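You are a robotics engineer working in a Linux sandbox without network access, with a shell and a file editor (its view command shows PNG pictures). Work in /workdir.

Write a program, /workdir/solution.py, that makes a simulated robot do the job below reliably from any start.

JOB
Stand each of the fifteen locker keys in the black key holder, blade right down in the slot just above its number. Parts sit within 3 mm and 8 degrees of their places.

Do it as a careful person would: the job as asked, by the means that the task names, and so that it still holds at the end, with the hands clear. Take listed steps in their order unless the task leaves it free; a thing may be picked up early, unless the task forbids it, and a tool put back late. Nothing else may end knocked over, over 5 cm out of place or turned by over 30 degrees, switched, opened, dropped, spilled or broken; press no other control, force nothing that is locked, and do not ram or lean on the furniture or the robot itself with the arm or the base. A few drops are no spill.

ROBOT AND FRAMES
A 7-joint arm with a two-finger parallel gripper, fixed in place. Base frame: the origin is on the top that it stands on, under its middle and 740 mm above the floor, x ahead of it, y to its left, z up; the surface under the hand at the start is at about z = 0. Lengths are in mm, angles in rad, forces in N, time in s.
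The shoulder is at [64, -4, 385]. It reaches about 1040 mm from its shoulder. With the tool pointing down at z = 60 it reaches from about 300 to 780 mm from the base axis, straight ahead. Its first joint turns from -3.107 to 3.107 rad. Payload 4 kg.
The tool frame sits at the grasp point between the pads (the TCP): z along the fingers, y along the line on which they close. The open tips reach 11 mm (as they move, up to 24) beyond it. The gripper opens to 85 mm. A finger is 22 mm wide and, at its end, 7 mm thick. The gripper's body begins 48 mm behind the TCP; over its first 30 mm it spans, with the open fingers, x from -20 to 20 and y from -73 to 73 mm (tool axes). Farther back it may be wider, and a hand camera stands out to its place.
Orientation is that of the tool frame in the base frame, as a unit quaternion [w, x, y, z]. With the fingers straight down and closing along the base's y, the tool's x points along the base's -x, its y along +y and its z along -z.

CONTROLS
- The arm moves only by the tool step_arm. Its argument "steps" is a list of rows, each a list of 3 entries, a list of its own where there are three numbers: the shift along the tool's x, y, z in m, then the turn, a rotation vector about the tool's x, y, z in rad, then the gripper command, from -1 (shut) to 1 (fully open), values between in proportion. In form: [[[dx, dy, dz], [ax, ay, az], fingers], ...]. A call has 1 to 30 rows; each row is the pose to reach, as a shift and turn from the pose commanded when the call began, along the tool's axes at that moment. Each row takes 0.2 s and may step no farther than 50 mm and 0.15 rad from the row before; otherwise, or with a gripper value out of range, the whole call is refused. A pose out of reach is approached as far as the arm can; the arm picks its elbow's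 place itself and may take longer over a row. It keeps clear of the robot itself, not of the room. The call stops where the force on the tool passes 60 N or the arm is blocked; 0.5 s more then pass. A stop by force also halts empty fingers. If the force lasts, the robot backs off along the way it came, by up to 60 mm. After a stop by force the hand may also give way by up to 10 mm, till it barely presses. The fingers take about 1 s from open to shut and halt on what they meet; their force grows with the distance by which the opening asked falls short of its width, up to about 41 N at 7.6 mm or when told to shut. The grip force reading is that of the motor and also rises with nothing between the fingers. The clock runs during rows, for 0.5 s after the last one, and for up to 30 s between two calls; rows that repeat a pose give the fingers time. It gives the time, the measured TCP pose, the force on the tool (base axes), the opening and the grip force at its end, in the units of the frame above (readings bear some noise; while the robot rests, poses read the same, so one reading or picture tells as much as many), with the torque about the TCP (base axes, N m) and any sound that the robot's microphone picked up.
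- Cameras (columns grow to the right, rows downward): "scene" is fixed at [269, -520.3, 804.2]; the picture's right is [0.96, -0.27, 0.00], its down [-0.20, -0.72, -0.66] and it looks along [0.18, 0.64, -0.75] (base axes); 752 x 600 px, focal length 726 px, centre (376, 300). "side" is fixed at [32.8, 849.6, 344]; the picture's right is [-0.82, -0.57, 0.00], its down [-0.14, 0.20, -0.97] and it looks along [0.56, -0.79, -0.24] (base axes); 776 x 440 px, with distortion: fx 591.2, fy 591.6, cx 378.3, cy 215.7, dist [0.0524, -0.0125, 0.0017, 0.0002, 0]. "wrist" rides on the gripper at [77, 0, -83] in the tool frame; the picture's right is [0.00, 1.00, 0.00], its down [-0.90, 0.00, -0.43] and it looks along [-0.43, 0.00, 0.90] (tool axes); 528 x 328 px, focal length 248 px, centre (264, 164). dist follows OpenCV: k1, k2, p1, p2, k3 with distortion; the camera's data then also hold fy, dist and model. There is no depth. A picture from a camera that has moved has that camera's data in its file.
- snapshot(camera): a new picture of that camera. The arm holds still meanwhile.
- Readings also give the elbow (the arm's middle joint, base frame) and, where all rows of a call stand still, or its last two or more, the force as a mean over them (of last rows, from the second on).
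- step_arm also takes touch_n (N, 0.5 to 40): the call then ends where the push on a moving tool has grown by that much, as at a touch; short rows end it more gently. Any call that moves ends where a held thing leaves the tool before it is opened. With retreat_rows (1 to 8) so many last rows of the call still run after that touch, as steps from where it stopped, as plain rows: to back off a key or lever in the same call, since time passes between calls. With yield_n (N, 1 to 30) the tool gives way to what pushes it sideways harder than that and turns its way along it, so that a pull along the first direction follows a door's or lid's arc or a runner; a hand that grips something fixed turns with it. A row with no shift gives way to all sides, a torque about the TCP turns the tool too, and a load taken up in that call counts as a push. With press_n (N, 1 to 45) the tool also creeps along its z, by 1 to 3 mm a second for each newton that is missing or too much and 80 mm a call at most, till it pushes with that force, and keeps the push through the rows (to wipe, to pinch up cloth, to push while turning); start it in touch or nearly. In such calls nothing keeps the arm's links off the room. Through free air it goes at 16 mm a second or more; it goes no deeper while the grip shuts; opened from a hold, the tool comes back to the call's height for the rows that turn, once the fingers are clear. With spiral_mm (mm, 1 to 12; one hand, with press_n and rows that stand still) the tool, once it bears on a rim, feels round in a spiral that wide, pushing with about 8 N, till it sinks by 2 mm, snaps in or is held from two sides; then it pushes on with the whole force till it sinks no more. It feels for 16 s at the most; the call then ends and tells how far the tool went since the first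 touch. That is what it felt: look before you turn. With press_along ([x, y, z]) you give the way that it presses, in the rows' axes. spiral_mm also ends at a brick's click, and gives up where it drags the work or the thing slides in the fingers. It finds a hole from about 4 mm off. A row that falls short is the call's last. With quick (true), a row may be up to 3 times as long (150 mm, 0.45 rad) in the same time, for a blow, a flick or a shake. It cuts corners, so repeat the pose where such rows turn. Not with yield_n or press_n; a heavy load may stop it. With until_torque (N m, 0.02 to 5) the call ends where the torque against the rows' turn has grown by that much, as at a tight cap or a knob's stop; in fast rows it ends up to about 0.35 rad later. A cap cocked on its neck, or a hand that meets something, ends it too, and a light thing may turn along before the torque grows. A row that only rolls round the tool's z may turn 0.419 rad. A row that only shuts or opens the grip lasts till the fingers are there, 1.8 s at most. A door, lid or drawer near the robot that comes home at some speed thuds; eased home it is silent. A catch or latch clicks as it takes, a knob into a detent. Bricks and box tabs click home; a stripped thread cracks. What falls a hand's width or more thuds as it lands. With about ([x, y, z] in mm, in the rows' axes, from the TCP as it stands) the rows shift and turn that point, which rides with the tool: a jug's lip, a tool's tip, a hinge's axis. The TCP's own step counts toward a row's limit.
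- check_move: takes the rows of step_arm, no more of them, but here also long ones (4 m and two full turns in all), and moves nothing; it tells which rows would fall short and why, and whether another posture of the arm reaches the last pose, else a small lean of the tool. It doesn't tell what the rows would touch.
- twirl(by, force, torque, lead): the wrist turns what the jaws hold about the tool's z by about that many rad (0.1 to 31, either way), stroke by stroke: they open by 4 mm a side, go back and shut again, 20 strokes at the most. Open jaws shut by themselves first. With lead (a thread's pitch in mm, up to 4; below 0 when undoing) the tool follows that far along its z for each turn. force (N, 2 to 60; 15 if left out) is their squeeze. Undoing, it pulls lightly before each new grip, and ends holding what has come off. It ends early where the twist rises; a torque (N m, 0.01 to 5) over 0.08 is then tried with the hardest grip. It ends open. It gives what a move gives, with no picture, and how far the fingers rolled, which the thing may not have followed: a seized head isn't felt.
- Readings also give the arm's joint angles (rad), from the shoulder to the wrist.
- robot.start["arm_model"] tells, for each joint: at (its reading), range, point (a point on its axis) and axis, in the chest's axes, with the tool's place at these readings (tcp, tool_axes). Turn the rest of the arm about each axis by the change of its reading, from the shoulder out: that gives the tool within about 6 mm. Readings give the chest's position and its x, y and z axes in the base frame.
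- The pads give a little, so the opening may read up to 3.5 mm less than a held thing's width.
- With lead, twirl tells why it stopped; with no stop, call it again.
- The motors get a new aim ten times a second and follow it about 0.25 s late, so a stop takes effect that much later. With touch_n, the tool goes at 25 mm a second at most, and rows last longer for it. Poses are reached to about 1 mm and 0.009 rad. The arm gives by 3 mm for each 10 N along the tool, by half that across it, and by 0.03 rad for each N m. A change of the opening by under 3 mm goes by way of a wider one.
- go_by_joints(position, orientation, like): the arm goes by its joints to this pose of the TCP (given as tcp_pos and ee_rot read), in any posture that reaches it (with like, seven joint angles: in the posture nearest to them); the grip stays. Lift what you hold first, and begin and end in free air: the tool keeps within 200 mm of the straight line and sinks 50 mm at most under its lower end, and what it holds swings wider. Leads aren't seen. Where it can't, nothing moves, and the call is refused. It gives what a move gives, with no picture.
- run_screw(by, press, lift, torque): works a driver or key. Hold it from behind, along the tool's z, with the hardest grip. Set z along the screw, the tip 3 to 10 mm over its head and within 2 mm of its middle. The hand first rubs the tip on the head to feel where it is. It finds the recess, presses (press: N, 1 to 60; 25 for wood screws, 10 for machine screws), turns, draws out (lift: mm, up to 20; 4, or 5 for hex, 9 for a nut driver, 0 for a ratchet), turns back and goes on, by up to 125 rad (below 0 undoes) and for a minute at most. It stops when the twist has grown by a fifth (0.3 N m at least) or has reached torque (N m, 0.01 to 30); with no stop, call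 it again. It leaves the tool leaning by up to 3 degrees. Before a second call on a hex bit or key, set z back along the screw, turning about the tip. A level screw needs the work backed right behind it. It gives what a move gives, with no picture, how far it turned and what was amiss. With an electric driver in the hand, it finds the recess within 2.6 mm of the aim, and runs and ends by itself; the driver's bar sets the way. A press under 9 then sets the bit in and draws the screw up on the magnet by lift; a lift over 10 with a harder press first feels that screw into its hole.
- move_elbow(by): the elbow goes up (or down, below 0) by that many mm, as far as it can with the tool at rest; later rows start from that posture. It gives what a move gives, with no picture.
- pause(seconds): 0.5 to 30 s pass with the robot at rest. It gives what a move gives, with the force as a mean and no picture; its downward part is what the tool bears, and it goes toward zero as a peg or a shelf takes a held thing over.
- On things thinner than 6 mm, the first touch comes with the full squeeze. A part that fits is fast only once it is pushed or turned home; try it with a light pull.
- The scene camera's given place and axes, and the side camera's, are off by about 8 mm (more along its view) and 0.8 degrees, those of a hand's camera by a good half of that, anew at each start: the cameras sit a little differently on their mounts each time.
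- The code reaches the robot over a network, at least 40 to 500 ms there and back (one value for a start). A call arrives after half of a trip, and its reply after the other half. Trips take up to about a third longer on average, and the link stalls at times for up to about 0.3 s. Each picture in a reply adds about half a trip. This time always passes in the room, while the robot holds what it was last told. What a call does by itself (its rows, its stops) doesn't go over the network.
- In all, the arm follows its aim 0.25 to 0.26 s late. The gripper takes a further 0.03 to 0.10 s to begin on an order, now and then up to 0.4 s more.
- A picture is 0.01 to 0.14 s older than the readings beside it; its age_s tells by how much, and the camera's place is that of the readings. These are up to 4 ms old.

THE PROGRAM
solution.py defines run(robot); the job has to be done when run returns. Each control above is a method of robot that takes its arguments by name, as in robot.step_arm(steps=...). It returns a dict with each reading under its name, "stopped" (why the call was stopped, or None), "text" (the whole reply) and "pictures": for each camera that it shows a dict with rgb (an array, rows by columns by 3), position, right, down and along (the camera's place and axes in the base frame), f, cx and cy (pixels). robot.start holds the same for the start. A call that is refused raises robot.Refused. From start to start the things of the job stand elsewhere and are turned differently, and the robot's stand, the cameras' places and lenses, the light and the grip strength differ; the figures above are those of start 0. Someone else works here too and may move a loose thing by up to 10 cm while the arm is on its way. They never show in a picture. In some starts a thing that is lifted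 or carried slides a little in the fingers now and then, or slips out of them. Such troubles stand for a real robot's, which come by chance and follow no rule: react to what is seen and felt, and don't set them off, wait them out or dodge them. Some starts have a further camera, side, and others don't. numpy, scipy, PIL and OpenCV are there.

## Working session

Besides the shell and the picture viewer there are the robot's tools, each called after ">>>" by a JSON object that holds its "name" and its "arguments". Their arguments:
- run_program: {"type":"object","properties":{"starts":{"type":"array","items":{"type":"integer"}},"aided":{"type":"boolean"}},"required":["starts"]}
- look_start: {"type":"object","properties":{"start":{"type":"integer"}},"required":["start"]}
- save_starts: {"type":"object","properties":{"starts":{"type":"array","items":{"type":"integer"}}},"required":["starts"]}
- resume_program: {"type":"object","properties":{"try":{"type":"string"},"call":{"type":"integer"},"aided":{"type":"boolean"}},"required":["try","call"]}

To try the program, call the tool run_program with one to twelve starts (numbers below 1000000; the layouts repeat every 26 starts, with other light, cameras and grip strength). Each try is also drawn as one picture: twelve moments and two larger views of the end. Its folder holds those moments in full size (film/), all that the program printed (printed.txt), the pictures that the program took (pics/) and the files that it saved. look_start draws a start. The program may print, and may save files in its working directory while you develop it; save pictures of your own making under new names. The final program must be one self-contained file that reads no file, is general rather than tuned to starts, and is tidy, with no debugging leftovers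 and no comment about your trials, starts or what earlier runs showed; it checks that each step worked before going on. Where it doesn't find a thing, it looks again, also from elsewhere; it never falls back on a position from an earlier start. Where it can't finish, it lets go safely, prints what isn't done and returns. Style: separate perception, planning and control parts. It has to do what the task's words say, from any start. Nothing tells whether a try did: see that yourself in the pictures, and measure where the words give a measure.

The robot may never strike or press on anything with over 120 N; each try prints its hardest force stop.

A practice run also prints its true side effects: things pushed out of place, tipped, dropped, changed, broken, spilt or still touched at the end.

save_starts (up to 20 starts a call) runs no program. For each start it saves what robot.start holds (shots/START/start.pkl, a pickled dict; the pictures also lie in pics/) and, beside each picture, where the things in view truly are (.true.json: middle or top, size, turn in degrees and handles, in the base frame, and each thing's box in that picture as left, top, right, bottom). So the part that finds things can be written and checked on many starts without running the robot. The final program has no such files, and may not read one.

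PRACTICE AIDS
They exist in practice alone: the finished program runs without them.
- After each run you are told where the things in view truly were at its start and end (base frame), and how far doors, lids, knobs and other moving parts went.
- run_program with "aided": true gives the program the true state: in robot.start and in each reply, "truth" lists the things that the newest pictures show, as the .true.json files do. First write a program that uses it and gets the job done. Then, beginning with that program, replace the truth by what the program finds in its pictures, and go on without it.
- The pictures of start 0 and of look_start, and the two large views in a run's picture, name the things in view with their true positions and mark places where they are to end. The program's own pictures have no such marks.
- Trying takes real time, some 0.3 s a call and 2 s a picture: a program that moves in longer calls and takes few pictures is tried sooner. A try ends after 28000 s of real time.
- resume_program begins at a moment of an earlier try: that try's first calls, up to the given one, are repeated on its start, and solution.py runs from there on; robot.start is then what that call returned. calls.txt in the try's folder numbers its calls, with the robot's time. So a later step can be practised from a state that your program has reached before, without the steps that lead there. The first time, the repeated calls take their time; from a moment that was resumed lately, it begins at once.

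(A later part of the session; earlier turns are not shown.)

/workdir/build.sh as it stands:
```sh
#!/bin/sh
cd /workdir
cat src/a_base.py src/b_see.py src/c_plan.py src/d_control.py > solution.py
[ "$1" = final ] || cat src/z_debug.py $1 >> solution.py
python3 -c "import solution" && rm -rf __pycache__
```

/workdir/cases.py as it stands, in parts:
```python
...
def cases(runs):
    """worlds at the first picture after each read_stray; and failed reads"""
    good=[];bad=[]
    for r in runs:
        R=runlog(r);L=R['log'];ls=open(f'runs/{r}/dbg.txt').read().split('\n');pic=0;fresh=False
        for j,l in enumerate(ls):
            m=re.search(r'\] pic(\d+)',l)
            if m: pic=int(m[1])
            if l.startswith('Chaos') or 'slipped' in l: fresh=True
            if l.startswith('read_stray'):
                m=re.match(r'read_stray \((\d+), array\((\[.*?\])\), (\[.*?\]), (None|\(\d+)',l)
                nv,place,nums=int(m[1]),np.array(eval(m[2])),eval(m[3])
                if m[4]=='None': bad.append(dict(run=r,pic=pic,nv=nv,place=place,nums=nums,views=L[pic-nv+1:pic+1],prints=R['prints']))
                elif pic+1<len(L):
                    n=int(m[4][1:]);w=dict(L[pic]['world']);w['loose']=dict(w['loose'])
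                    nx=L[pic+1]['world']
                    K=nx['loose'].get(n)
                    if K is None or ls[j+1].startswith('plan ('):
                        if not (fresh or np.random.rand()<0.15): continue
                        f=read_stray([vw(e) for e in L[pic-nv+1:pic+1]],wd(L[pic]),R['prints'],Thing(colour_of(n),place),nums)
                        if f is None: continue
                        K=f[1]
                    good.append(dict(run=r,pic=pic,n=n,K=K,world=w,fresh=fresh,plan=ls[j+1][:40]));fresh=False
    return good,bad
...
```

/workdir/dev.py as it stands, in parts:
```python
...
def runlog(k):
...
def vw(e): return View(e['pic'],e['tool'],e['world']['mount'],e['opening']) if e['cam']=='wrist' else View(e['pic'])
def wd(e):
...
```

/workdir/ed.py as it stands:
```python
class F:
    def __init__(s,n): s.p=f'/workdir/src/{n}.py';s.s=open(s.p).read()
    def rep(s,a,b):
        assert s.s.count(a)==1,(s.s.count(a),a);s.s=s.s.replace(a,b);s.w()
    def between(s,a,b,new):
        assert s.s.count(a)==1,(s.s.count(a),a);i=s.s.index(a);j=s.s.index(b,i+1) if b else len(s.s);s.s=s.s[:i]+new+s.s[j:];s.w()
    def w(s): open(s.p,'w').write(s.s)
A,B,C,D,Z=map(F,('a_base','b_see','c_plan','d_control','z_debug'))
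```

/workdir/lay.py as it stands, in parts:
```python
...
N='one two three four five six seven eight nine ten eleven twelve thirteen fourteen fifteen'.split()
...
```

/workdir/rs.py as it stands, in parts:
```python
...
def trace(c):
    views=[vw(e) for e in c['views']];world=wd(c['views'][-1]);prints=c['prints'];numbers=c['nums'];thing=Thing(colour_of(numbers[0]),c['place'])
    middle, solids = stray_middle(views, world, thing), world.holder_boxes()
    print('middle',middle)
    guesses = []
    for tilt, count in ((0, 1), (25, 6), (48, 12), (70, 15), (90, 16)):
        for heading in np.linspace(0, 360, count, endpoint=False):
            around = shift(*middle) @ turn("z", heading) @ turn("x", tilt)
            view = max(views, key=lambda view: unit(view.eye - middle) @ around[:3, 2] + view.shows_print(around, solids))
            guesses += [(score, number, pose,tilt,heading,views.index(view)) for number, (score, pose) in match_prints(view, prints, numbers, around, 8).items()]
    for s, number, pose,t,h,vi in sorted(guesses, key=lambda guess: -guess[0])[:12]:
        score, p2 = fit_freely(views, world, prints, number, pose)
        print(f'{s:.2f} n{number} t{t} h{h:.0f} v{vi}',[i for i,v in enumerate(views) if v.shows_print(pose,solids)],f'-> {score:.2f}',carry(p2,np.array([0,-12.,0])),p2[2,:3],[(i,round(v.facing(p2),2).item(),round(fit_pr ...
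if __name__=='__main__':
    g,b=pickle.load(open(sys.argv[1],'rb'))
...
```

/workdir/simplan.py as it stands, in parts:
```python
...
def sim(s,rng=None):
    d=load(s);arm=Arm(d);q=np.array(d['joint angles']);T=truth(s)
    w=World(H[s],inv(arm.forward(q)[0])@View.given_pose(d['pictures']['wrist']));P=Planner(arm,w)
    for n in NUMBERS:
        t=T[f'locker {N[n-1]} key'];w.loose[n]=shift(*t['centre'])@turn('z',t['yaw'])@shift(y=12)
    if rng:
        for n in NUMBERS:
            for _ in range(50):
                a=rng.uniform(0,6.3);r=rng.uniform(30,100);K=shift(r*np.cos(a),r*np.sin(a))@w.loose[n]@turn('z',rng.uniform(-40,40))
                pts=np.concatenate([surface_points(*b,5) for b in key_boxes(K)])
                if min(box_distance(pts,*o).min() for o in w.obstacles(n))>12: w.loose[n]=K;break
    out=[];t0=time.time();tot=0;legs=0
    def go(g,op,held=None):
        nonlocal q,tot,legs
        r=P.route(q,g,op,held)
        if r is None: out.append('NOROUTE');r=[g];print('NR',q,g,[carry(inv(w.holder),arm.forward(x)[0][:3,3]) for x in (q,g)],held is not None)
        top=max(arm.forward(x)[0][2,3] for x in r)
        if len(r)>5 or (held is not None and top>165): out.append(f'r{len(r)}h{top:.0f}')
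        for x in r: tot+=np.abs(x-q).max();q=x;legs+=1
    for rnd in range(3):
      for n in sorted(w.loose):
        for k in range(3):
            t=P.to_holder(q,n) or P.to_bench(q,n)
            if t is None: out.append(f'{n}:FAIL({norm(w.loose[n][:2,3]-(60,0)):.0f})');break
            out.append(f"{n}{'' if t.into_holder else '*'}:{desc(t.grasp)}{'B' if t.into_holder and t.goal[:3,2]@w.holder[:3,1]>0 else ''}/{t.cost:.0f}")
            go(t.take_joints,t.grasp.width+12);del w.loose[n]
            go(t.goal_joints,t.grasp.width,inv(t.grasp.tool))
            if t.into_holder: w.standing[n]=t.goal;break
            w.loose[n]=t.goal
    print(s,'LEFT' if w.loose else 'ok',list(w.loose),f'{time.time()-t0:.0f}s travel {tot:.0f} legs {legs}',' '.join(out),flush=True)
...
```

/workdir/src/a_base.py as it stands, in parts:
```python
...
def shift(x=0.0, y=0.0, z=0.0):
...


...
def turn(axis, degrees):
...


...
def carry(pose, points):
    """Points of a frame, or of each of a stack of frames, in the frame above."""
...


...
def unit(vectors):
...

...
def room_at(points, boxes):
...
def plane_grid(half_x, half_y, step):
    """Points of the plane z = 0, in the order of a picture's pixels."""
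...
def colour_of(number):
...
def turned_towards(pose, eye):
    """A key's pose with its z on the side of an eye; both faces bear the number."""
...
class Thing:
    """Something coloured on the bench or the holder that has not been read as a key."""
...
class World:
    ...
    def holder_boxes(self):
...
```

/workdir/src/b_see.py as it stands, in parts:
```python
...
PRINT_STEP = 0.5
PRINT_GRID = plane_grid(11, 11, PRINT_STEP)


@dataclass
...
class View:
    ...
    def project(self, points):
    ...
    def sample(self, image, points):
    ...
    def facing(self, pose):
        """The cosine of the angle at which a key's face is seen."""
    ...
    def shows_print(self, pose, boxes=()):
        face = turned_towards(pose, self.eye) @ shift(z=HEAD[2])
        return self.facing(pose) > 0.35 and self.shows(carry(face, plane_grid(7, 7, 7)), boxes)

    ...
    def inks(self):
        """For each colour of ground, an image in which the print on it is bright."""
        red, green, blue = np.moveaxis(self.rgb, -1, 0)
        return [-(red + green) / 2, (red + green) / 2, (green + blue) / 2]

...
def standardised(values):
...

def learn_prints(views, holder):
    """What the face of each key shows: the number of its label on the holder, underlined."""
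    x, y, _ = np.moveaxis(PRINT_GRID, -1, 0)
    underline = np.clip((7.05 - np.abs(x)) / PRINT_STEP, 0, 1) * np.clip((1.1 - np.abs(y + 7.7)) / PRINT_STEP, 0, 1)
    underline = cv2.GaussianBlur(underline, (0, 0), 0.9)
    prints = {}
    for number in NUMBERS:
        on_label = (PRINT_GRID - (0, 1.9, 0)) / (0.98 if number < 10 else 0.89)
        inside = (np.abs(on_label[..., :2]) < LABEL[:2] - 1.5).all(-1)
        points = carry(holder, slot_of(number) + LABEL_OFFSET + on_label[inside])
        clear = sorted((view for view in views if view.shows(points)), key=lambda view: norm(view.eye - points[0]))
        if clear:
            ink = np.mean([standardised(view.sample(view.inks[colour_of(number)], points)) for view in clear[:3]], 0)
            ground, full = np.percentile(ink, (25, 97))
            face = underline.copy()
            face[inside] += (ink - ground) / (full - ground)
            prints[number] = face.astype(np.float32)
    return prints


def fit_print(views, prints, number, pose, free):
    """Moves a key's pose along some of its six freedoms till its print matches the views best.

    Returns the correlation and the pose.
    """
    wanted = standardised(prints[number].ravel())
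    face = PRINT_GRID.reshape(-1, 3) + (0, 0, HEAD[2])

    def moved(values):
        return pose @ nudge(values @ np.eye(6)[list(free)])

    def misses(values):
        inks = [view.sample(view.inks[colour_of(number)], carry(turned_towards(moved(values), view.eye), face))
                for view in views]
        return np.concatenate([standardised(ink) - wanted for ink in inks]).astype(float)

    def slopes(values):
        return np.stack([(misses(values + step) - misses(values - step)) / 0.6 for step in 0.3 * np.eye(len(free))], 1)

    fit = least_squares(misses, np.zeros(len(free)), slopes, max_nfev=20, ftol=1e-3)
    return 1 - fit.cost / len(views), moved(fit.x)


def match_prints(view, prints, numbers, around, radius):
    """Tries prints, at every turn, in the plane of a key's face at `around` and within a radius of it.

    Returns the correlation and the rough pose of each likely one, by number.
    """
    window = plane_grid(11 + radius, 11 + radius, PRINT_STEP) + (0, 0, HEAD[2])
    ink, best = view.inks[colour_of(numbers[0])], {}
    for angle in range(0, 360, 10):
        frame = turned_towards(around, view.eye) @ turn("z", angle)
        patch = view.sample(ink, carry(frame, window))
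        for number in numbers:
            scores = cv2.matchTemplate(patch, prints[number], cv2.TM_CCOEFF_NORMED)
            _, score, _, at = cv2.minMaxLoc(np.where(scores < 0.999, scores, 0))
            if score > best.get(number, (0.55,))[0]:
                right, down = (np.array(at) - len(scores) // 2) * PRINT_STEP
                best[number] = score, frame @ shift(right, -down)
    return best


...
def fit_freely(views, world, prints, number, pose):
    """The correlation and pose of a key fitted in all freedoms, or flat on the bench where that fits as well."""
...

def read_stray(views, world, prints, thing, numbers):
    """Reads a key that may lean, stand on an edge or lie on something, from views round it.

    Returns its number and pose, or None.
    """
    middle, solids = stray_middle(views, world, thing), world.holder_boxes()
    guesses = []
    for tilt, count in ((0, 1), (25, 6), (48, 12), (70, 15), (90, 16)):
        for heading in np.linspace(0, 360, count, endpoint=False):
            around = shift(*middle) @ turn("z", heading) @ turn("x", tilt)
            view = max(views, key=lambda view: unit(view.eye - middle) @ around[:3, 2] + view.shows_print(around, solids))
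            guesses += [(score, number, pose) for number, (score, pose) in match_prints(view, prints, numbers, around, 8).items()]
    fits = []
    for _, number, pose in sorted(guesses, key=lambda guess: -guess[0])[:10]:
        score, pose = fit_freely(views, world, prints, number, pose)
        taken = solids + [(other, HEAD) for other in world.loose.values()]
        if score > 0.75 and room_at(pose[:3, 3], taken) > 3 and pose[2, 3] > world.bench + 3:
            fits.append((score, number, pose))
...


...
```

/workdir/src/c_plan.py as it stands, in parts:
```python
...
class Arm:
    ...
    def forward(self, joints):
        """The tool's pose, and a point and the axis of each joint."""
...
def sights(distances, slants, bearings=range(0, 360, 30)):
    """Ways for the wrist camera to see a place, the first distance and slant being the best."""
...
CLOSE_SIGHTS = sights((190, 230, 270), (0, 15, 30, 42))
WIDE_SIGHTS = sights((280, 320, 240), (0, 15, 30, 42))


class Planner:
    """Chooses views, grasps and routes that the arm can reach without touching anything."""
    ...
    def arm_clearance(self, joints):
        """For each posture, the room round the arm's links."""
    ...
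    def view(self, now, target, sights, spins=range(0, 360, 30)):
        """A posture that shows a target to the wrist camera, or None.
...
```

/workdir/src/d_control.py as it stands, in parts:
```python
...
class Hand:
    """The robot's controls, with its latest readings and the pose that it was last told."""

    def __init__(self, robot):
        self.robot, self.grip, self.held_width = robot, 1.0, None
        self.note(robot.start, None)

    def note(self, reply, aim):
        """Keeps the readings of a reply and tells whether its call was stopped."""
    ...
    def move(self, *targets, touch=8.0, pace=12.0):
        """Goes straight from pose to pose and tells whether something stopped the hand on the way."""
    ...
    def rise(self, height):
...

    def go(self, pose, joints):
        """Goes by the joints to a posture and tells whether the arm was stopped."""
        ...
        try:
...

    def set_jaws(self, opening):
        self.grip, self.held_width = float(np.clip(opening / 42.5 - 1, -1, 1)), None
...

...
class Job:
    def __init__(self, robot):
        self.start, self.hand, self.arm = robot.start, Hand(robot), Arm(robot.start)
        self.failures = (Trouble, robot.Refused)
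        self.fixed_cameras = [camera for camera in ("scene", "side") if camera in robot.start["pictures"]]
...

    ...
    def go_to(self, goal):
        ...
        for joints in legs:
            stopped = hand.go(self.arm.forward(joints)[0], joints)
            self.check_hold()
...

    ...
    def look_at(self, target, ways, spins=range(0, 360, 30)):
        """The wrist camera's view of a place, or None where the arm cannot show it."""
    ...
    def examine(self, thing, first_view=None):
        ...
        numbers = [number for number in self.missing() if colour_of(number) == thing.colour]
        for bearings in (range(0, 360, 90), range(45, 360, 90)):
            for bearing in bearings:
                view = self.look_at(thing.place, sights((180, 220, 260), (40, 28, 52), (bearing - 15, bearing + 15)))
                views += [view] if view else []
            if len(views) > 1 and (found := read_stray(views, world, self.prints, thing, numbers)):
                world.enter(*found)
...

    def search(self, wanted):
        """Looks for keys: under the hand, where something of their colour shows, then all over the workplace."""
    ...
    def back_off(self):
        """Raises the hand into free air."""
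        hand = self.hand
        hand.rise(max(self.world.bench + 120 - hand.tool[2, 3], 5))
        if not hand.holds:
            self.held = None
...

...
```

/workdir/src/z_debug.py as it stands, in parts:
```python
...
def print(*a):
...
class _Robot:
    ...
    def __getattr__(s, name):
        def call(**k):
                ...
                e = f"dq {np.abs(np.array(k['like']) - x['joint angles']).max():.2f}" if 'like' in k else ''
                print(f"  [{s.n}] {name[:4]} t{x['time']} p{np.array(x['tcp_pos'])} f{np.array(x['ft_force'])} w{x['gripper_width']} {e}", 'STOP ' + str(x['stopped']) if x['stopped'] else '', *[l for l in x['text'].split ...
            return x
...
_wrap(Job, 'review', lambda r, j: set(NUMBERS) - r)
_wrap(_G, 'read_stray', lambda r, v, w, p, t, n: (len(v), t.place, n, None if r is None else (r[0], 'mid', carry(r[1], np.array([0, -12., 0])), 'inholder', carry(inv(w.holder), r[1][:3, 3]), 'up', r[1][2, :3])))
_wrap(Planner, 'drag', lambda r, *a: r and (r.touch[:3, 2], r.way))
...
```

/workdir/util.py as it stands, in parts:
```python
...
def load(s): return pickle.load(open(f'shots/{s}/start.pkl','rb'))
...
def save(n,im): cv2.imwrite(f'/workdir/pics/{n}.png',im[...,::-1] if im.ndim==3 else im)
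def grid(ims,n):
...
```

```bash
cd /workdir && python3 rs.py c3.pkl 1 3 | cut -c1-220; cat > t.py <<'E'
from dev import *
g,b=pickle.load(open('c4.pkl','rb'));c=b[1]
views=[vw(e) for e in c['views']];world=wd(c['views'][-1]);prints=c['prints']
around=shift(370.1,649.69,14.14)@turn('z',292)@turn('x',90)
s,p=match_prints(views[6],prints,[1],around,8)[1];s,p=fit_freely(views,world,prints,1,p)
def n8(a): return cv2.resize(cv2.normalize(a,None,0,255,cv2.NORM_MINMAX).astype(np.uint8),None,fx=4,fy=4)
ims=[n8(prints[1])]+[n8(v.sample(v.inks[0],carry(turned_towards(p,v.eye),PRINT_GRID+(0,0,6)))) for v in views[2:]]
g,b=pickle.load(open('c3.pkl','rb'));c=b[1];row=[]
for e in c['views']:
    v=vw(e);p=v.project(np.array([543,-381,46.])).round().astype(int)
    im=np.pad(np.array(e['pic']['rgb']),((80,80),(80,80),(0,0)))[p[1]+20:p[1]+140,p[0]+20:p[0]+140]
    row.append(cv2.resize(im,None,fx=1.8,fy=1.8,interpolation=cv2.INTER_CUBIC))
a=grid(ims,6);b=grid(row,5)
save('a',np.vstack([a,b[:,:a.shape[1]]]))
E
python3 t.py
```

```text
middle [ 544.26 -393.28   51.54]
0.60 n6 t90 h270 v1 [7] -> 0.00 [ 544.26 -396.67   36.22] [-0.17  0.98  0.  ] [(7, 0.57, -0.09)]
0.59 n6 t70 h264 v1 [] -> 0.00 [ 537.82 -397.15   35.05] [-0.16  0.93  0.34] []
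0.57 n6 t90 h292 v1 [4, 7] -> 0.20 [ 543.29 -392.24   33.06] [-0.02  1.    0.03] [(3, 0.64, 0.02), (4, 0.36, 0.43), (7, 0.63, 0.32)]
middle [ 543.71 -391.99   54.04]
0.56 n6 t90 h270 v1 [7] -> 0.00 [ 543.71 -397.18   37.39] [-0.17  0.98  0.  ] [(7, 0.57, -0.06)]
```

View /workdir/pics/a.png

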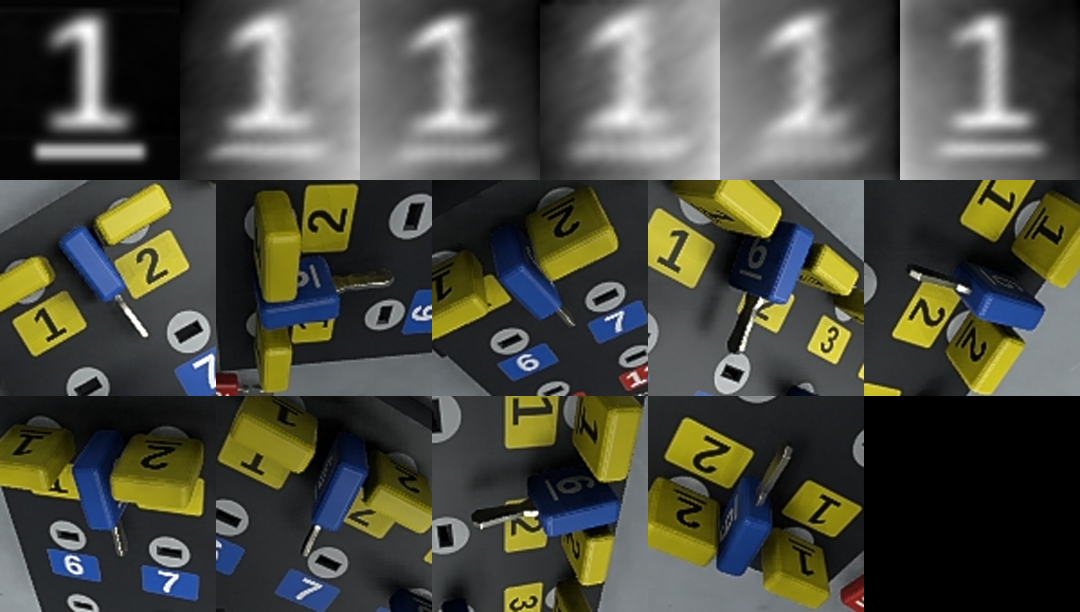

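```bash
cd /workdir && cp -r src src_v3 && cat > evs.py <<'E'
from dev import *
def collect(runs):
    out=[]
    for r in runs:
        R=runlog(r);L=R['log'];ls=open(f'runs/{r}/dbg.txt').read().split('\n');pic=0
        for l in ls:
            m=re.search(r'\] pic(\d+)',l)
            if m: pic=int(m[1])
            if l.startswith('read_stray'):
                m=re.match(r'read_stray \((\d+), array\((\[.*?\])\), (\[.*?\]), (None|\(\d+)',l)
                nv,place,nums=int(m[1]),np.array(eval(m[2])),eval(m[3])
                vs=L[pic-nv+1:pic+1];tr={}
                if any(v['cam']!='wrist' for v in vs): continue
                for v in vs:
                    for t in v['truth'] or []:
                        w=t['name'].split()
                        if w[0]=='locker' and w[-1]=='key' and w[1] in N and N.index(w[1])+1 in nums and norm(np.array(t['centre'])[:2]-place[:2])<45: tr[N.index(w[1])+1]=np.array(t['centre'])
                out.append(dict(run=r,pic=pic,place=place,nums=nums,views=vs,prints=R['prints'],truth=tr))
    return out
if __name__=='__main__':
    if sys.argv[1]=='make':
        C=collect(sys.argv[2:]);pickle.dump(C,open('evs.pkl','wb'));print(len(C));sys.exit()
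    C=pickle.load(open('evs.pkl','rb'));k,n=map(int,sys.argv[1:3]);t0=time.time();res={}
    import dev
    ff=dev.fit_freely;fits=[]
    def f2(v,w,p,nn,pose):
        r=ff(v,w,p,nn,pose);fits.append((r[0],nn,r[1]));return r
    dev.fit_freely=f2
    for i,c in list(enumerate(C))[k::n]:
        flat=any(abs(t[2]-6)<1 or abs(t[2]-38)<1 for t in c['truth'].values())
        if len(sys.argv)>3 and flat and i%6>1: continue
        fits.clear();w=wd(c['views'][-1])
        r=read_stray([vw(e) for e in c['views']],w,c['prints'],Thing(colour_of(c['nums'][0]),c['place']),c['nums'])
        def err(nn,p): return norm(carry(p,np.array([0,-12.,0]))-c['truth'][nn]) if nn in c['truth'] else 99
        taken=w.holder_boxes()+[(o,HEAD) for o in w.loose.values()]
        ok=[f for f in fits if room_at(f[2][:3,3],taken)>3 and f[2][2,3]>w.bench+3]
        right=max([s for s,nn,p in ok if err(nn,p)<3.5],default=0);wrong=max([s for s,nn,p in ok if err(nn,p)>6],default=0)
        kind='none-ok' if r is None and not c['truth'] else 'MISS' if r is None else 'ok' if err(*r)<3.5 else 'WRONG'
        res[kind]=res.get(kind,0)+1
        if kind!='ok' or right<0.8 or wrong>0.7: print(i,c['run'],len(c['views']),c['nums'],{a:b[2].item() for a,b in c['truth'].items()},kind,f'right {right:.2f} wrong {wrong:.2f}',r and round(err(*r),1),flush=True)
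    print(res,time.time()-t0)
E
python3 evs.py make 013_start1 013_start33 013_start34 013_start38 014_start1 014_start33 014_start34 014_start38; export OMP_NUM_THREADS=1; (python3 evs.py 0 2 s > o1 & python3 evs.py 1 2 s > o2; wait); cat o1 o2
```

```text
111
8 013_start33 5 [6] {6: 46.0} MISS right 0.00 wrong 0.27 None
10 013_start33 5 [6] {6: 46.0} MISS right 0.00 wrong 0.00 None
12 013_start33 5 [6, 9] {9: 46.0} MISS right 0.00 wrong 0.52 None
18 013_start34 4 [2] {2: 6.0} ok right 0.95 wrong 0.71 0.7
24 013_start38 5 [5] {5: 38.0} ok right 0.95 wrong 0.71 0.9
28 014_start1 5 [4] {4: 46.0} MISS right 0.00 wrong 0.00 None
30 014_start1 4 [4] {4: 6.0} ok right 0.97 wrong 0.74 1.0
64 014_start33 5 [14] {14: 46.0} MISS right 0.00 wrong 0.00 None
72 014_start34 4 [1] {1: 14.0} MISS right 0.68 wrong 0.57 None
74 014_start34 4 [1] {} none-ok right 0.00 wrong 0.49 None
76 014_start34 4 [1] {1: 14.0} MISS right 0.65 wrong 0.00 None
78 014_start34 4 [1] {} none-ok right 0.00 wrong 0.49 None
84 014_start34 4 [1, 2] {2: 6.0} ok right 0.95 wrong 0.76 0.5
104 014_start38 5 [11] {11: 46.0} MISS right 0.00 wrong 0.43 None
108 014_start38 5 [13] {13: 46.0} MISS right 0.00 wrong 0.00 None
{'ok': 16, 'MISS': 9, 'none-ok': 2} 77.77536916732788
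7 013_start33 5 [8] {8: 38.0} ok right 0.97 wrong 0.71 1.0
9 013_start33 9 [6] {6: 46.0} MISS right 0.00 wrong 0.20 None
11 013_start33 9 [6] {6: 46.0} MISS right 0.00 wrong 0.00 None
13 013_start33 9 [6, 9] {9: 46.0} ok right 0.76 wrong 0.66 1.0
19 013_start34 5 [6] {6: 38.0} ok right 0.98 wrong 0.71 0.6
23 013_start34 5 [7] {7: 59.0} ok right 0.89 wrong 0.85 0.7
29 014_start1 9 [4] {4: 46.0} ok right 0.78 wrong 0.00 1.2
31 014_start1 4 [5] {5: 6.0} ok right 0.97 wrong 0.79 1.0
73 014_start34 7 [1] {1: 14.0} MISS right 0.65 wrong 0.40 None
75 014_start34 7 [1] {} none-ok right 0.00 wrong 0.54 None
77 014_start34 7 [1] {1: 14.0} MISS right 0.65 wrong 0.00 None
79 014_start34 7 [1] {} none-ok right 0.00 wrong 0.51 None
105 014_start38 9 [11] {11: 46.0} ok right 0.78 wrong 0.45 0.8
{'ok': 24, 'MISS': 4, 'none-ok': 2} 93.67263913154602
```

```bash
cd /workdir && python3 - <<'E'
from ed import *
B.rep('''PRINT_GRID = plane_grid(11, 11, PRINT_STEP)
''','''PRINT_GRID = plane_grid(11, 11, PRINT_STEP)
PRINT_RAMPS = unit(PRINT_GRID.reshape(-1, 3).T[:2])
''')
B.rep('''def learn_prints(''','''def unshaded(face):
    """The standardised samples of a face, without the shading that runs across it."""
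    return standardised(face.ravel() - (PRINT_RAMPS @ face.ravel()) @ PRINT_RAMPS)


def learn_prints(''')
B.rep('wanted = standardised(prints[number].ravel())','wanted = unshaded(prints[number])')
B.rep('[standardised(ink) - wanted for ink in inks]).astype(float)','[unshaded(ink) - wanted for ink in inks])')
B.rep('''            view = max(views, key=lambda view: unit(view.eye - middle) @ around[:3, 2] + view.shows_print(around, solids))
            guesses += [(score, number, pose) for number, (score, pose) in match_prints(view, prints, numbers, around, 8).items()]
''','''            for view in sorted(views, key=lambda view: view.facing(around) + view.shows_print(around, solids))[-2:]:
                guesses += [(score, number, pose) for number, (score, pose) in match_prints(view, prints, numbers, around, 9).items()]
''')
B.rep('(70, 15), (90, 16))','(70, 15), (90, 9))')
B.rep('best.get(number, (0.55,))','best.get(number, (0.45,))')
E
export OMP_NUM_THREADS=1; (python3 evs.py 0 2 s > o1 & python3 evs.py 1 2 s > o2; wait); cat o1 o2
```

```text
8 013_start33 5 [6] {6: 46.0} MISS right 0.00 wrong 0.34 None
10 013_start33 5 [6] {6: 46.0} MISS right 0.00 wrong 0.44 None
12 013_start33 5 [6, 9] {9: 46.0} MISS right 0.00 wrong 0.53 None
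18 013_start34 4 [2] {2: 6.0} ok right 0.96 wrong 0.73 0.7
64 014_start33 5 [14] {14: 46.0} MISS right 0.00 wrong 0.00 None
74 014_start34 4 [1] {} none-ok right 0.00 wrong 0.52 None
78 014_start34 4 [1] {} none-ok right 0.00 wrong 0.54 None
84 014_start34 4 [1, 2] {2: 6.0} ok right 0.96 wrong 0.78 0.5
104 014_start38 5 [11] {11: 46.0} MISS right 0.00 wrong 0.45 None
108 014_start38 5 [13] {13: 46.0} MISS right 0.00 wrong 0.24 None
{'ok': 19, 'MISS': 6, 'none-ok': 2} 120.80363392829895
9 013_start33 9 [6] {6: 46.0} MISS right 0.59 wrong 0.21 None
11 013_start33 9 [6] {6: 46.0} MISS right 0.61 wrong 0.33 None
13 013_start33 9 [6, 9] {9: 46.0} ok right 0.77 wrong 0.76 1.0
19 013_start34 5 [6] {6: 38.0} ok right 0.98 wrong 0.74 0.3
23 013_start34 5 [7] {7: 59.0} ok right 0.94 wrong 0.86 0.6
31 014_start1 4 [5] {5: 6.0} ok right 0.97 wrong 0.80 1.0
75 014_start34 7 [1] {} none-ok right 0.00 wrong 0.61 None
79 014_start34 7 [1] {} none-ok right 0.00 wrong 0.58 None
89 014_start34 5 [7] {7: 46.0} ok right 0.94 wrong 0.85 1.0
105 014_start38 9 [11] {11: 46.0} ok right 0.80 wrong 0.47 0.8
{'ok': 26, 'MISS': 2, 'none-ok': 2} 151.28990125656128
```

```bash
cd /workdir && cat > t.py <<'E'
from dev import *
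import dev
C=pickle.load(open('evs.pkl','rb'))
ff=dev.fit_freely;fits=[]
def f2(v,w,p,nn,pose):
    r=ff(v,w,p,nn,pose);fits.append((r[0],nn,r[1]));return r
dev.fit_freely=f2
def n8(a): return cv2.resize(cv2.normalize(a,None,0,255,cv2.NORM_MINMAX).astype(np.uint8),None,fx=3,fy=3)
rows=[]
for i in (9,13,105,64,108):
    c=C[i];fits.clear();w=wd(c['views'][-1]);views=[vw(e) for e in c['views']]
    read_stray(views,w,c['prints'],Thing(colour_of(c['nums'][0]),c['place']),c['nums'])
    def err(nn,p): return norm(carry(p,np.array([0,-12.,0]))-c['truth'][nn]) if nn in c['truth'] else 99
    s,n,p=min(fits,key=lambda f:err(*f[1:]));print(i,round(s,2),n,round(err(n,p),1))
    print([(j,round(v.facing(p),2).item(),bool(v.shows_print(p,w.holder_boxes())),round(fit_print([v],c['prints'],n,p,(0,1))[0],2).item()) for j,v in enumerate(views) if v.facing(p)>0.25])
    ims=[n8(c['prints'][n])]+[n8(v.sample(v.inks[colour_of(n)],carry(turned_towards(p,v.eye),PRINT_GRID+(0,0,6)))) for v in views if v.facing(p)>0.25]
    rows.append(grid(ims+[ims[0]*0]*(8-len(ims)),8))
save('a',np.vstack(rows))
E
python3 t.py
```

```text
9 0.59 6 1.8
[(1, 0.66, False, 0.43), (3, 0.65, True, 0.26), (5, 0.37, False, 0.52), (7, 0.59, True, 0.92), (8, 0.3, False, 0.63)]
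13 0.77 9 1.0
[(2, 0.67, False, 0.39), (4, 0.64, True, 0.97), (5, 0.61, True, 0.28), (6, 0.56, False, 0.54), (7, 0.37, True, 0.91), (8, 0.53, True, 0.96)]
105 0.76 11 0.8
[(2, 0.63, True, 0.67), (4, 0.43, True, 0.57), (5, 0.6, True, 0.92), (7, 0.59, True, 0.92), (8, 0.29, False, 0.62)]
64 0.0 14 0.4
[(1, 0.28, False, 0.81), (2, 0.66, False, 0.46), (3, 0.28, False, 0.8), (4, 0.66, True, 0.94)]
108 0.0 13 2.4
[(2, 0.6, True, 0.88), (3, 0.28, False, 0.01), (4, 0.66, False, 0.44)]
```

View /workdir/pics/a.png

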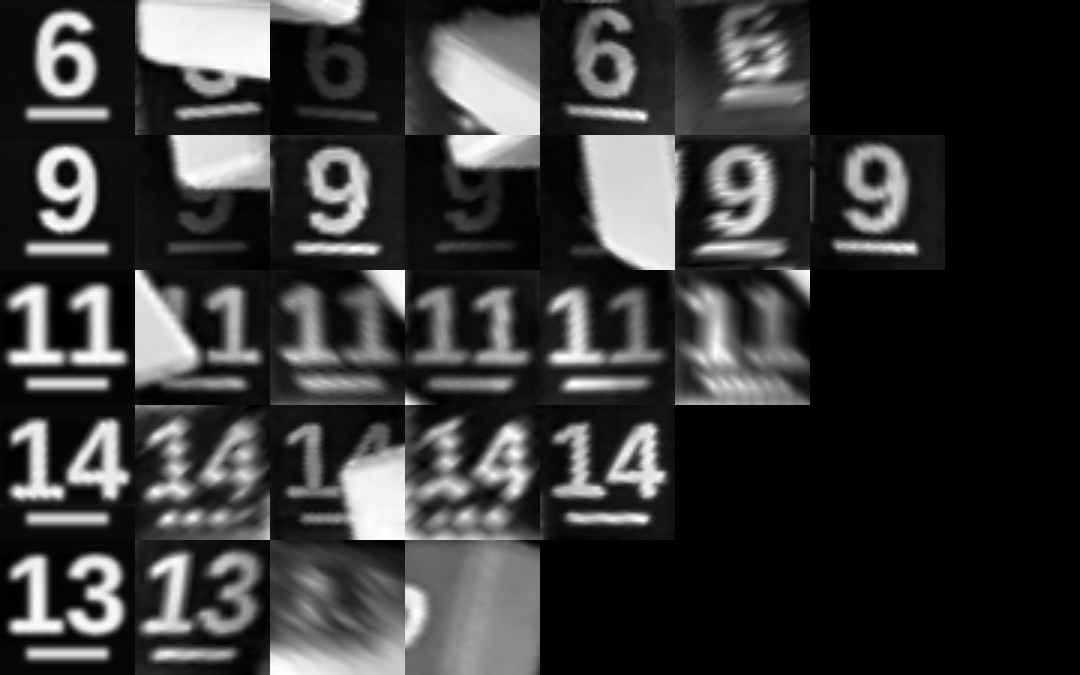

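```bash
cd /workdir && python3 - <<'E'
from ed import *
B.rep('''an image in which the print on it is bright."""''','''an image in which the print on it is bright, and keys of other colours are not."""''')
B.rep('''        return [-(red + green) / 2, (red + green) / 2, (green + blue) / 2]''','''        white = 1.2 * self.rgb.min(2)
        return [-np.maximum((red + green) / 2, self.rgb.max(2) / 1.2), np.minimum((red + green) / 2, white), np.minimum((green + blue) / 2, white)]''')
B.rep("self.facing(pose) > 0.35 and","self.facing(pose) > 0.3 and")
E
export OMP_NUM_THREADS=1; (python3 evs.py 0 2 s > o1 & python3 evs.py 1 2 s > o2; wait); cat o1 o2
```

```text
8 013_start33 5 [6] {6: 46.0} MISS right 0.00 wrong 0.46 None
10 013_start33 5 [6] {6: 46.0} MISS right 0.00 wrong 0.49 None
12 013_start33 5 [6, 9] {9: 46.0} MISS right 0.00 wrong 0.63 None
64 014_start33 5 [14] {14: 46.0} MISS right 0.67 wrong 0.24 None
74 014_start34 4 [1] {} none-ok right 0.00 wrong 0.54 None
78 014_start34 4 [1] {} none-ok right 0.00 wrong 0.54 None
84 014_start34 4 [1, 2] {2: 6.0} ok right 0.96 wrong 0.78 0.5
104 014_start38 5 [11] {11: 46.0} MISS right 0.00 wrong 0.18 None
108 014_start38 5 [13] {13: 46.0} MISS right 0.00 wrong 0.37 None
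{'ok': 19, 'MISS': 6, 'none-ok': 2} 133.12404346466064
9 013_start33 9 [6] {6: 46.0} MISS right 0.72 wrong 0.59 None
11 013_start33 9 [6] {6: 46.0} ok right 0.80 wrong 0.64 1.4
13 013_start33 9 [6, 9] {9: 46.0} ok right 0.87 wrong 0.84 1.0
19 013_start34 5 [6] {6: 38.0} ok right 0.98 wrong 0.74 0.4
23 013_start34 5 [7] {7: 59.0} WRONG right 0.84 wrong 0.86 24.4
31 014_start1 4 [5] {5: 6.0} ok right 0.97 wrong 0.80 1.0
75 014_start34 7 [1] {} none-ok right 0.00 wrong 0.53 None
79 014_start34 7 [1] {} none-ok right 0.00 wrong 0.58 None
89 014_start34 5 [7] {7: 46.0} ok right 0.94 wrong 0.85 1.0
{'ok': 26, 'MISS': 1, 'WRONG': 1, 'none-ok': 2} 161.7119176387787
```

```bash
cd /workdir && python3 - <<'E'
from ed import *
B.rep('''    face = PRINT_GRID.reshape(-1, 3) + (0, 0, HEAD[2])

    def moved''','''    face = PRINT_GRID.reshape(-1, 3) + (0, 0, HEAD[2])
    weights = unit(np.array([view.facing(pose) + 0.01 for view in views]))

    def moved''')
B.rep('[unshaded(ink) - wanted for ink in inks])','[weight * (unshaded(ink) - wanted) for weight, ink in zip(weights, inks)])')
B.rep('1 - fit.cost / len(views), moved','1 - fit.cost, moved')
E
export OMP_NUM_THREADS=1; (python3 evs.py 0 2 > o1 & python3 evs.py 1 2 > o2; wait); cat o1 o2
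```

```text
4 013_start33 4 [4] {4: 6.0} ok right 0.97 wrong 0.77 0.5
6 013_start33 4 [8] {8: 6.0} ok right 0.98 wrong 0.80 0.5
8 013_start33 5 [6] {6: 46.0} MISS right 0.00 wrong 0.46 None
10 013_start33 5 [6] {6: 46.0} MISS right 0.00 wrong 0.44 None
12 013_start33 5 [6, 9] {9: 46.0} WRONG right 0.00 wrong 0.79 99
16 013_start34 4 [3] {3: 6.0} ok right 0.97 wrong 0.73 0.5
18 013_start34 4 [2] {2: 6.0} ok right 0.96 wrong 0.85 0.7
20 013_start34 5 [9] {9: 38.0} ok right 0.97 wrong 0.75 1.1
22 013_start34 4 [7] {7: 6.0} ok right 0.97 wrong 0.81 0.7
30 014_start1 4 [4] {4: 6.0} ok right 0.97 wrong 0.72 1.0
34 014_start1 4 [2] {2: 11.0} ok right 0.97 wrong 0.77 0.7
36 014_start1 5 [8] {8: 38.0} ok right 0.98 wrong 0.74 0.7
38 014_start1 4 [9] {9: 6.0} ok right 0.99 wrong 0.76 0.8
40 014_start1 5 [6] {6: 38.0} ok right 0.98 wrong 0.72 0.7
42 014_start1 4 [7] {7: 6.0} ok right 0.98 wrong 0.73 0.8
44 014_start1 5 [14] {14: 38.0} ok right 0.95 wrong 0.72 1.0
46 014_start1 4 [15] {15: 6.0} ok right 0.96 wrong 0.76 0.3
58 014_start33 4 [6] {6: 6.0} ok right 0.98 wrong 0.78 0.5
62 014_start33 5 [7] {7: 38.0} ok right 0.98 wrong 0.74 0.8
68 014_start33 5 [12] {12: 38.0} ok right 0.94 wrong 0.74 1.1
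74 014_start34 4 [1] {} none-ok right 0.00 wrong 0.58 None
78 014_start34 4 [1] {} none-ok right 0.00 wrong 0.58 None
84 014_start34 4 [1, 2] {2: 6.0} ok right 0.97 wrong 0.83 0.5
86 014_start34 5 [9] {9: 38.0} ok right 0.98 wrong 0.79 0.5
94 014_start38 5 [3] {3: 38.0} ok right 0.97 wrong 0.71 0.7
96 014_start38 5 [6] {6: 38.0} ok right 0.98 wrong 0.74 0.7
100 014_start38 5 [7] {7: 38.0} ok right 0.98 wrong 0.75 0.7
102 014_start38 5 [15] {15: 38.0} ok right 0.96 wrong 0.79 0.3
104 014_start38 5 [11] {11: 46.0} MISS right 0.00 wrong 0.13 None
106 014_start38 4 [11] {11: 6.0} ok right 0.96 wrong 0.74 0.8
108 014_start38 5 [13] {13: 46.0} MISS right 0.00 wrong 0.42 None
{'ok': 49, 'MISS': 4, 'WRONG': 1, 'none-ok': 2} 290.1382553577423
7 013_start33 5 [8] {8: 38.0} ok right 0.98 wrong 0.75 1.0
9 013_start33 9 [6] {6: 46.0} MISS right 0.73 wrong 0.66 None
11 013_start33 9 [6] {6: 46.0} ok right 0.79 wrong 0.61 1.2
13 013_start33 9 [6, 9] {9: 46.0} ok right 0.86 wrong 0.85 1.0
15 013_start34 5 [1] {1: 38.0} ok right 0.96 wrong 0.74 0.4
17 013_start34 3 [4] {4: 6.0} ok right 0.95 wrong 0.70 0.5
19 013_start34 5 [6] {6: 38.0} ok right 0.98 wrong 0.81 0.4
23 013_start34 5 [7] {7: 59.0} ok right 0.90 wrong 0.86 0.6
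31 014_start1 4 [5] {5: 6.0} ok right 0.97 wrong 0.80 1.0
37 014_start1 5 [8] {8: 38.0} ok right 0.98 wrong 0.79 0.6
39 014_start1 5 [9] {9: 38.0} ok right 0.97 wrong 0.78 0.7
41 014_start1 4 [10] {10: 6.0} ok right 0.97 wrong 0.73 0.5
45 014_start1 4 [11] {11: 6.0} ok right 0.97 wrong 0.71 0.5
57 014_start33 4 [8] {8: 6.0} ok right 0.98 wrong 0.74 0.7
59 014_start33 5 [9] {9: 38.0} ok right 0.96 wrong 0.76 0.7
75 014_start34 7 [1] {} none-ok right 0.00 wrong 0.57 None
79 014_start34 7 [1] {} none-ok right 0.00 wrong 0.60 None
81 014_start34 3 [15] {15: 6.0} ok right 0.95 wrong 0.78 0.4
85 014_start34 5 [6] {6: 38.0} ok right 0.98 wrong 0.77 0.9
89 014_start34 5 [7] {7: 46.0} ok right 0.94 wrong 0.86 1.0
97 014_start38 5 [9] {9: 38.0} ok right 0.97 wrong 0.81 1.0
101 014_start38 4 [14] {14: 6.0} ok right 0.95 wrong 0.71 0.4
107 014_start38 5 [12] {12: 38.0} ok right 0.96 wrong 0.79 0.5
{'ok': 52, 'MISS': 1, 'none-ok': 2} 293.93003702163696
```

```bash
cd /workdir && python3 - <<'E'
from ed import *
B.rep('def read_stray(views, world, prints, thing, numbers):','def read_stray(views, world, prints, thing, numbers, least):')
B.rep('''    Returns its number and pose, or None.
''','''    Returns its number and pose, or None where no print reaches the least correlation.
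''')
B.rep('if score > 0.75 and room_at','if score > least and room_at')
C.rep('''WIDE_SIGHTS = sights((280, 320, 240), (0, 15, 30, 42))
''','''WIDE_SIGHTS = sights((280, 320, 240), (0, 15, 30, 42))
# Rounds of views of a thing: their bearings, their slants and the correlation that will do after each.
ROUNDS = ((range(0, 360, 90), (40, 28, 52), 0.88), (range(45, 360, 90), (40, 28, 52), 0.82), (range(0, 360, 60), (54, 44), 0.68))
''')
D.rep('''        for bearings in (range(0, 360, 90), range(45, 360, 90)):
            for bearing in bearings:
                view = self.look_at(thing.place, sights((180, 220, 260), (40, 28, 52), (bearing - 15, bearing + 15)))''','''        for bearings, slants, least in ROUNDS:
            for bearing in bearings:
                view = self.look_at(thing.place, sights((180, 220, 260), slants, (bearing - 15, bearing + 15)))''')
D.rep('read_stray(views, world, self.prints, thing, numbers)','read_stray(views, world, self.prints, thing, numbers, least)')
D.rep('''    def set_jaws(self, opening):''','''    def raise_elbow(self):
        self.note(self.robot.move_elbow(by=200), self.aim)

    def set_jaws(self, opening):''')
D.rep('''        """Raises the hand into free air."""
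        hand = self.hand
        hand.rise(max(self.world.bench + 120 - hand.tool[2, 3], 5))
''','''        """Raises the hand and the arm into free air."""
        hand = self.hand
        hand.rise(max(self.world.bench + 120 - hand.tool[2, 3], 5))
        if self.planner.arm_clearance(hand.joints[None])[0] < 0:
            hand.raise_elbow()
''')
Z.rep("lambda r, v, w, p, t, n: (len(v)","lambda r, v, w, p, t, n, l: (len(v)")
E
sed -i "s/c\['place'\]),c\['nums'\])$/c['place']),c['nums'],0.88 if len(c['views'])<6 else 0.7)/" evs.py; sed -i 's/place),nums)$/place),nums,0.7)/' cases.py; grep -n 'read_stray(' evs.py cases.py; n=$(grep -n 'REFUSED' runs/014_start34/dbg.txt | cut -d: -f1); sed -n "$((n-14)),$((n+6))p" runs/014_start34/dbg.txt | cut -c1-200
```

```text
evs.py:33:        r=read_stray([vw(e) for e in c['views']],w,c['prints'],Thing(colour_of(c['nums'][0]),c['place']),c['nums'],0.88 if len(c['views'])<6 else 0.7)
cases.py:21:                        f=read_stray([vw(e) for e in L[pic-nv+1:pic+1]],wd(L[pic]),R['prints'],Thing(colour_of(n),place),nums,0.7)
refind_key (2, array([ 0.21, -0.19,  0.  ,  0.  ,  0.  , -0.59]), np.float64(0.97))
  [603] step t1071.1 p[142.5 655.5  26.2] f[ 0.  -0.4  0.3] w40.0  
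  [604] step t1071.9 p[143.6 655.3  28.3] f[ 0.3  0.1 -0.3] w40.0  
  [605] step t1073.1 p[143.6 655.5  28.7] f[-1.2  0.5  0.9] w28.0  
  [606] step t1074.6 p[144.8 655.5  83.7] f[-0.3  0.1  0.1] w0.1  
Key 2: the key slipped out of the fingers
  [607] step t1075.4 p[144.7 655.5  84. ] f[0.1 0.  0.6] w0.1  STOP stopped in row 1: the held thing left the tool; the commanded pose is now the measured one
  [608] step t1077.4 p[145.3 654.4 120.1] f[ 0.7 -0.2  0. ] w0.1  
  [609] step t1079.0 p[145.3 654.6 120.2] f[ 0.2  0.2 -0.2] w70.0  
  [610] go_b t1081.2 p[ 99.  630.1 180.6] f[ 1.6 -0.2  0.8] w70.0 dq 0.01 
  [612] pic123 wrist
update_world ([2, 6, 7, 8, 9, 10, 11, 12, 13, 14], [(0, [-188.0, 25.0, -25.0]), (0, [425.0, -142.0, -25.0]), (2, [472.0, 38.0, -25.0])])
  [613] go_b t1090.3 p[104.9 645.   92.2] f[0.1 0.4 0.2] w70.0 dq 0.01 
  [615] pic124 wrist
616 go_by_joints REFUSED it found no way there; nothing moved
Key 2: it found no way there; nothing moved
  [617] step t1092.7 p[ 93.  639.4 117.1] f[ 0.1 -0.5 -0.1] w70.0  
  [618] step t1093.5 p[ 92.9 640.  117.2] f[0.2 0.1 0.1] w70.0  
  [619] go_b t1098.2 p[ 91.9 622.6 138. ] f[ 0.1  0.8 -0.7] w70.0 dq 0.01 
  [620] go_b t1101.3 p[ 91.3 605.  159.3] f[-0.2 -0.6 -0.2] w70.0 dq 0.04 
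  [621] go_b t1104.0 p[ 91.6 586.8 180.2] f[ 0.6 -0.1  1. ] w70.0 dq 0.02 
```

```bash
cd /workdir && python3 - <<'E'
from ed import *
D.between('''    def go(self, pose, joints):''','''    def raise_elbow''','''    def go(self, joints, halvings=2):
        """Goes by the joints to a posture, in shorter legs where that is refused, and tells whether the arm was stopped."""
        pose = self.arm.forward(joints)[0]
        x, y, z, w = Rotation.from_matrix(pose[:3, :3]).as_quat().tolist()
        try:
            reply = self.robot.go_by_joints(position=pose[:3, 3].tolist(), orientation=[w, x, y, z], like=joints.tolist())
        except self.robot.Refused:
            if np.abs(joints - self.joints).max() < 0.6:
                return self.move(pose, touch=None, pace=16.0)
            if not halvings:
                raise
            return self.go((self.joints + joints) / 2, halvings - 1) or self.go(joints, halvings - 1)
        return self.note(reply, pose)

''')
D.rep('''    def __init__(self, robot):
        self.robot, self.grip, self.held_width = robot, 1.0, None''','''    def __init__(self, robot, arm):
        self.robot, self.arm, self.grip, self.held_width = robot, arm, 1.0, None''')
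D.rep('''        self.start, self.hand, self.arm = robot.start, Hand(robot), Arm(robot.start)
''','''        self.start, self.arm = robot.start, Arm(robot.start)
        self.hand = Hand(robot, self.arm)
''')
D.rep('hand.go(self.arm.forward(joints)[0], joints)','hand.go(joints)')
Z.rep("""w{x['gripper_width']} {e}\",""","""w{x['gripper_width']} {e} c{_J[0].planner.arm_clearance(np.array([x['joint angles']]))[0] if _J[0].planner else 0:.0f} q{np.array(x['joint angles'])}\",""")
E
grep -n "def go" -A16 src/d_control.py | head -24; grep -c REFUSED runs/01[0-4]*/dbg.txt | tr '\n' ' '; grep -h REFUSED runs/01[0-4]*/dbg.txt | cut -d' ' -f2- | sort | uniq -c; sed -i 's/for n in sorted(w.loose):/for n in sorted(w.loose,key=P.rank):/' simplan.py; export OMP_NUM_THREADS=1; (python3 simplan.py 'range(13)' > o1 2>&1 & python3 simplan.py 'range(13,26)' > o2 2>&1; wait); cat o1 o2 | cut -c1-60; grep -o '[0-9]*:FAIL[^ ]*\|NOROUTE' o1 o2
```

```text
47:    def go(self, joints, halvings=2):
48-        """Goes by the joints to a posture, in shorter legs where that is refused, and tells whether the arm was stopped."""
49-        pose = self.arm.forward(joints)[0]
50-        x, y, z, w = Rotation.from_matrix(pose[:3, :3]).as_quat().tolist()
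51-        try:
52-            reply = self.robot.go_by_joints(position=pose[:3, 3].tolist(), orientation=[w, x, y, z], like=joints.tolist())
53-        except self.robot.Refused:
54-            if np.abs(joints - self.joints).max() < 0.6:
55-                return self.move(pose, touch=None, pace=16.0)
56-            if not halvings:
57-                raise
58-            return self.go((self.joints + joints) / 2, halvings - 1) or self.go(joints, halvings - 1)
59-        return self.note(reply, pose)
60-
61-    def raise_elbow(self):
62-        self.note(self.robot.move_elbow(by=200), self.aim)
63-
--
99:    def go_to(self, goal):
100-        """Brings the arm through free air to a posture."""
101-        hand = self.hand
102-        legs = self.planner.route(hand.joints, goal, hand.opening, self.held)
103-        if legs is None:
104-            raise Trouble("there is no free way for the arm")
runs/010_start30/dbg.txt:0 runs/010_start31/dbg.txt:0 runs/010_start32/dbg.txt:0 runs/010_start33/dbg.txt:0 runs/010_start34/dbg.txt:0 runs/010_start35/dbg.txt:0 runs/010_start36/dbg.txt:0 runs/010_start37/dbg.txt:0 runs/010_start38/dbg.txt:0 runs/010_start39/dbg.txt:0 runs/010_start40/dbg.txt:0 runs/010_start41/dbg.txt:0 runs/011_start0/dbg.txt:1 runs/011_start3/dbg.txt:1 runs/011_start30/dbg.txt:0 runs/011_start32/dbg.txt:0 runs/012_start33/dbg.txt:0 runs/013_start1/dbg.txt:0 runs/013_start33/dbg.txt:0 runs/013_start34/dbg.txt:0 runs/013_start38/dbg.txt:0 runs/014_start1/dbg.txt:0 runs/014_start33/dbg.txt:0 runs/014_start34/dbg.txt:1 runs/014_start38/dbg.txt:0       3 go_by_joints REFUSED it found no way there; nothing moved
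0 ok [] 10s travel 73 legs 125 1:s-0l36/5 4:s-0l32/5 5:s-0l3
1 ok [] 13s travel 79 legs 139 4:s-0l28/5 5:s-0l32/6 1:s-0l4
2 ok [] 11s travel 67 legs 124 2:s-0l32/5 3:s-0l32/5 5:s-0l4
3 ok [] 9s travel 70 legs 121 5:s-0l28/8 1:s-0l32/5 4:s-0l28
4 ok [] 10s travel 68 legs 117 1:s-0l32/5 5:s-0l44/7 3*:s-0l
5 ok [] 10s travel 64 legs 125 4:s-0l40/5 1:s-0l36/5 5:s-0l4
6 ok [] 10s travel 74 legs 143 5:s-0l36/6 3*:s-0l-8/6 3:s-0l
7 ok [] 10s travel 77 legs 130 3*:s-0l-8/6 3:s-0l36/5 1:s-0l
8 ok [] 12s travel 74 legs 130 5:s-0l28/6 r6h308 1:s-0l36/4 
9 ok [] 12s travel 73 legs 133 3*:s180l0/6 3:s-0l32/4 4:s-0l
10 ok [] 11s travel 78 legs 136 4:s-0l28/5 1:s-0l36/4 5:s-0l
11 ok [] 11s travel 79 legs 133 4*:s-90l0/7 4:s-0l36/4 3*:s-
12 ok [] 10s travel 83 legs 129 5:s-0l28/7 1:s-0l40B/11 4:s-
13 ok [] 10s travel 72 legs 128 3:s-0l28/6 5:s-0l32/6 4:s-0l
14 ok [] 11s travel 71 legs 124 4:s-0l32/5 1:s-0l36/4 5:s-0l
15 ok [] 11s travel 65 legs 123 1:s-0l36/4 5:s-0l44/6 4:s-0l
16 ok [] 12s travel 78 legs 140 5:s-0l28/6 1:s-0l36/4 3*:s-0
17 ok [] 11s travel 67 legs 122 5:s-0l44/6 1:s-0l36/4 3*:s-0
18 ok [] 9s travel 73 legs 127 5:s-0l44/5 3:s-0l32/6 1:s-0l3
19 ok [] 11s travel 73 legs 133 1:s-0l32/5 5*:s90l0/10 5:s-0
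20 ok [] 12s travel 72 legs 130 4:s-0l28/6 5:s-0l28/4 1:s-0l
21 ok [] 11s travel 76 legs 140 3:s-0l32/8 4:s-0l28/5 5:s-0l
22 ok [] 9s travel 68 legs 121 1:s-0l32/5 4:s-0l36/4 5:s-0l2
23 ok [] 10s travel 72 legs 119 3:s-0l32/5 r4h172 5:s-0l28/7
24 ok [] 10s travel 68 legs 121 3*:s180l0/6 3:s-0l36/4 5:s-0
25 ok [] 12s travel 74 legs 138 3*:s-0l0/7 3:s-0l44/4 5:s-0l
```

```bash
cd /workdir && ./build.sh && df -h /workdir | tail -1
```

```text
/dev/vda        252G  5.9G   76G   8% /
```

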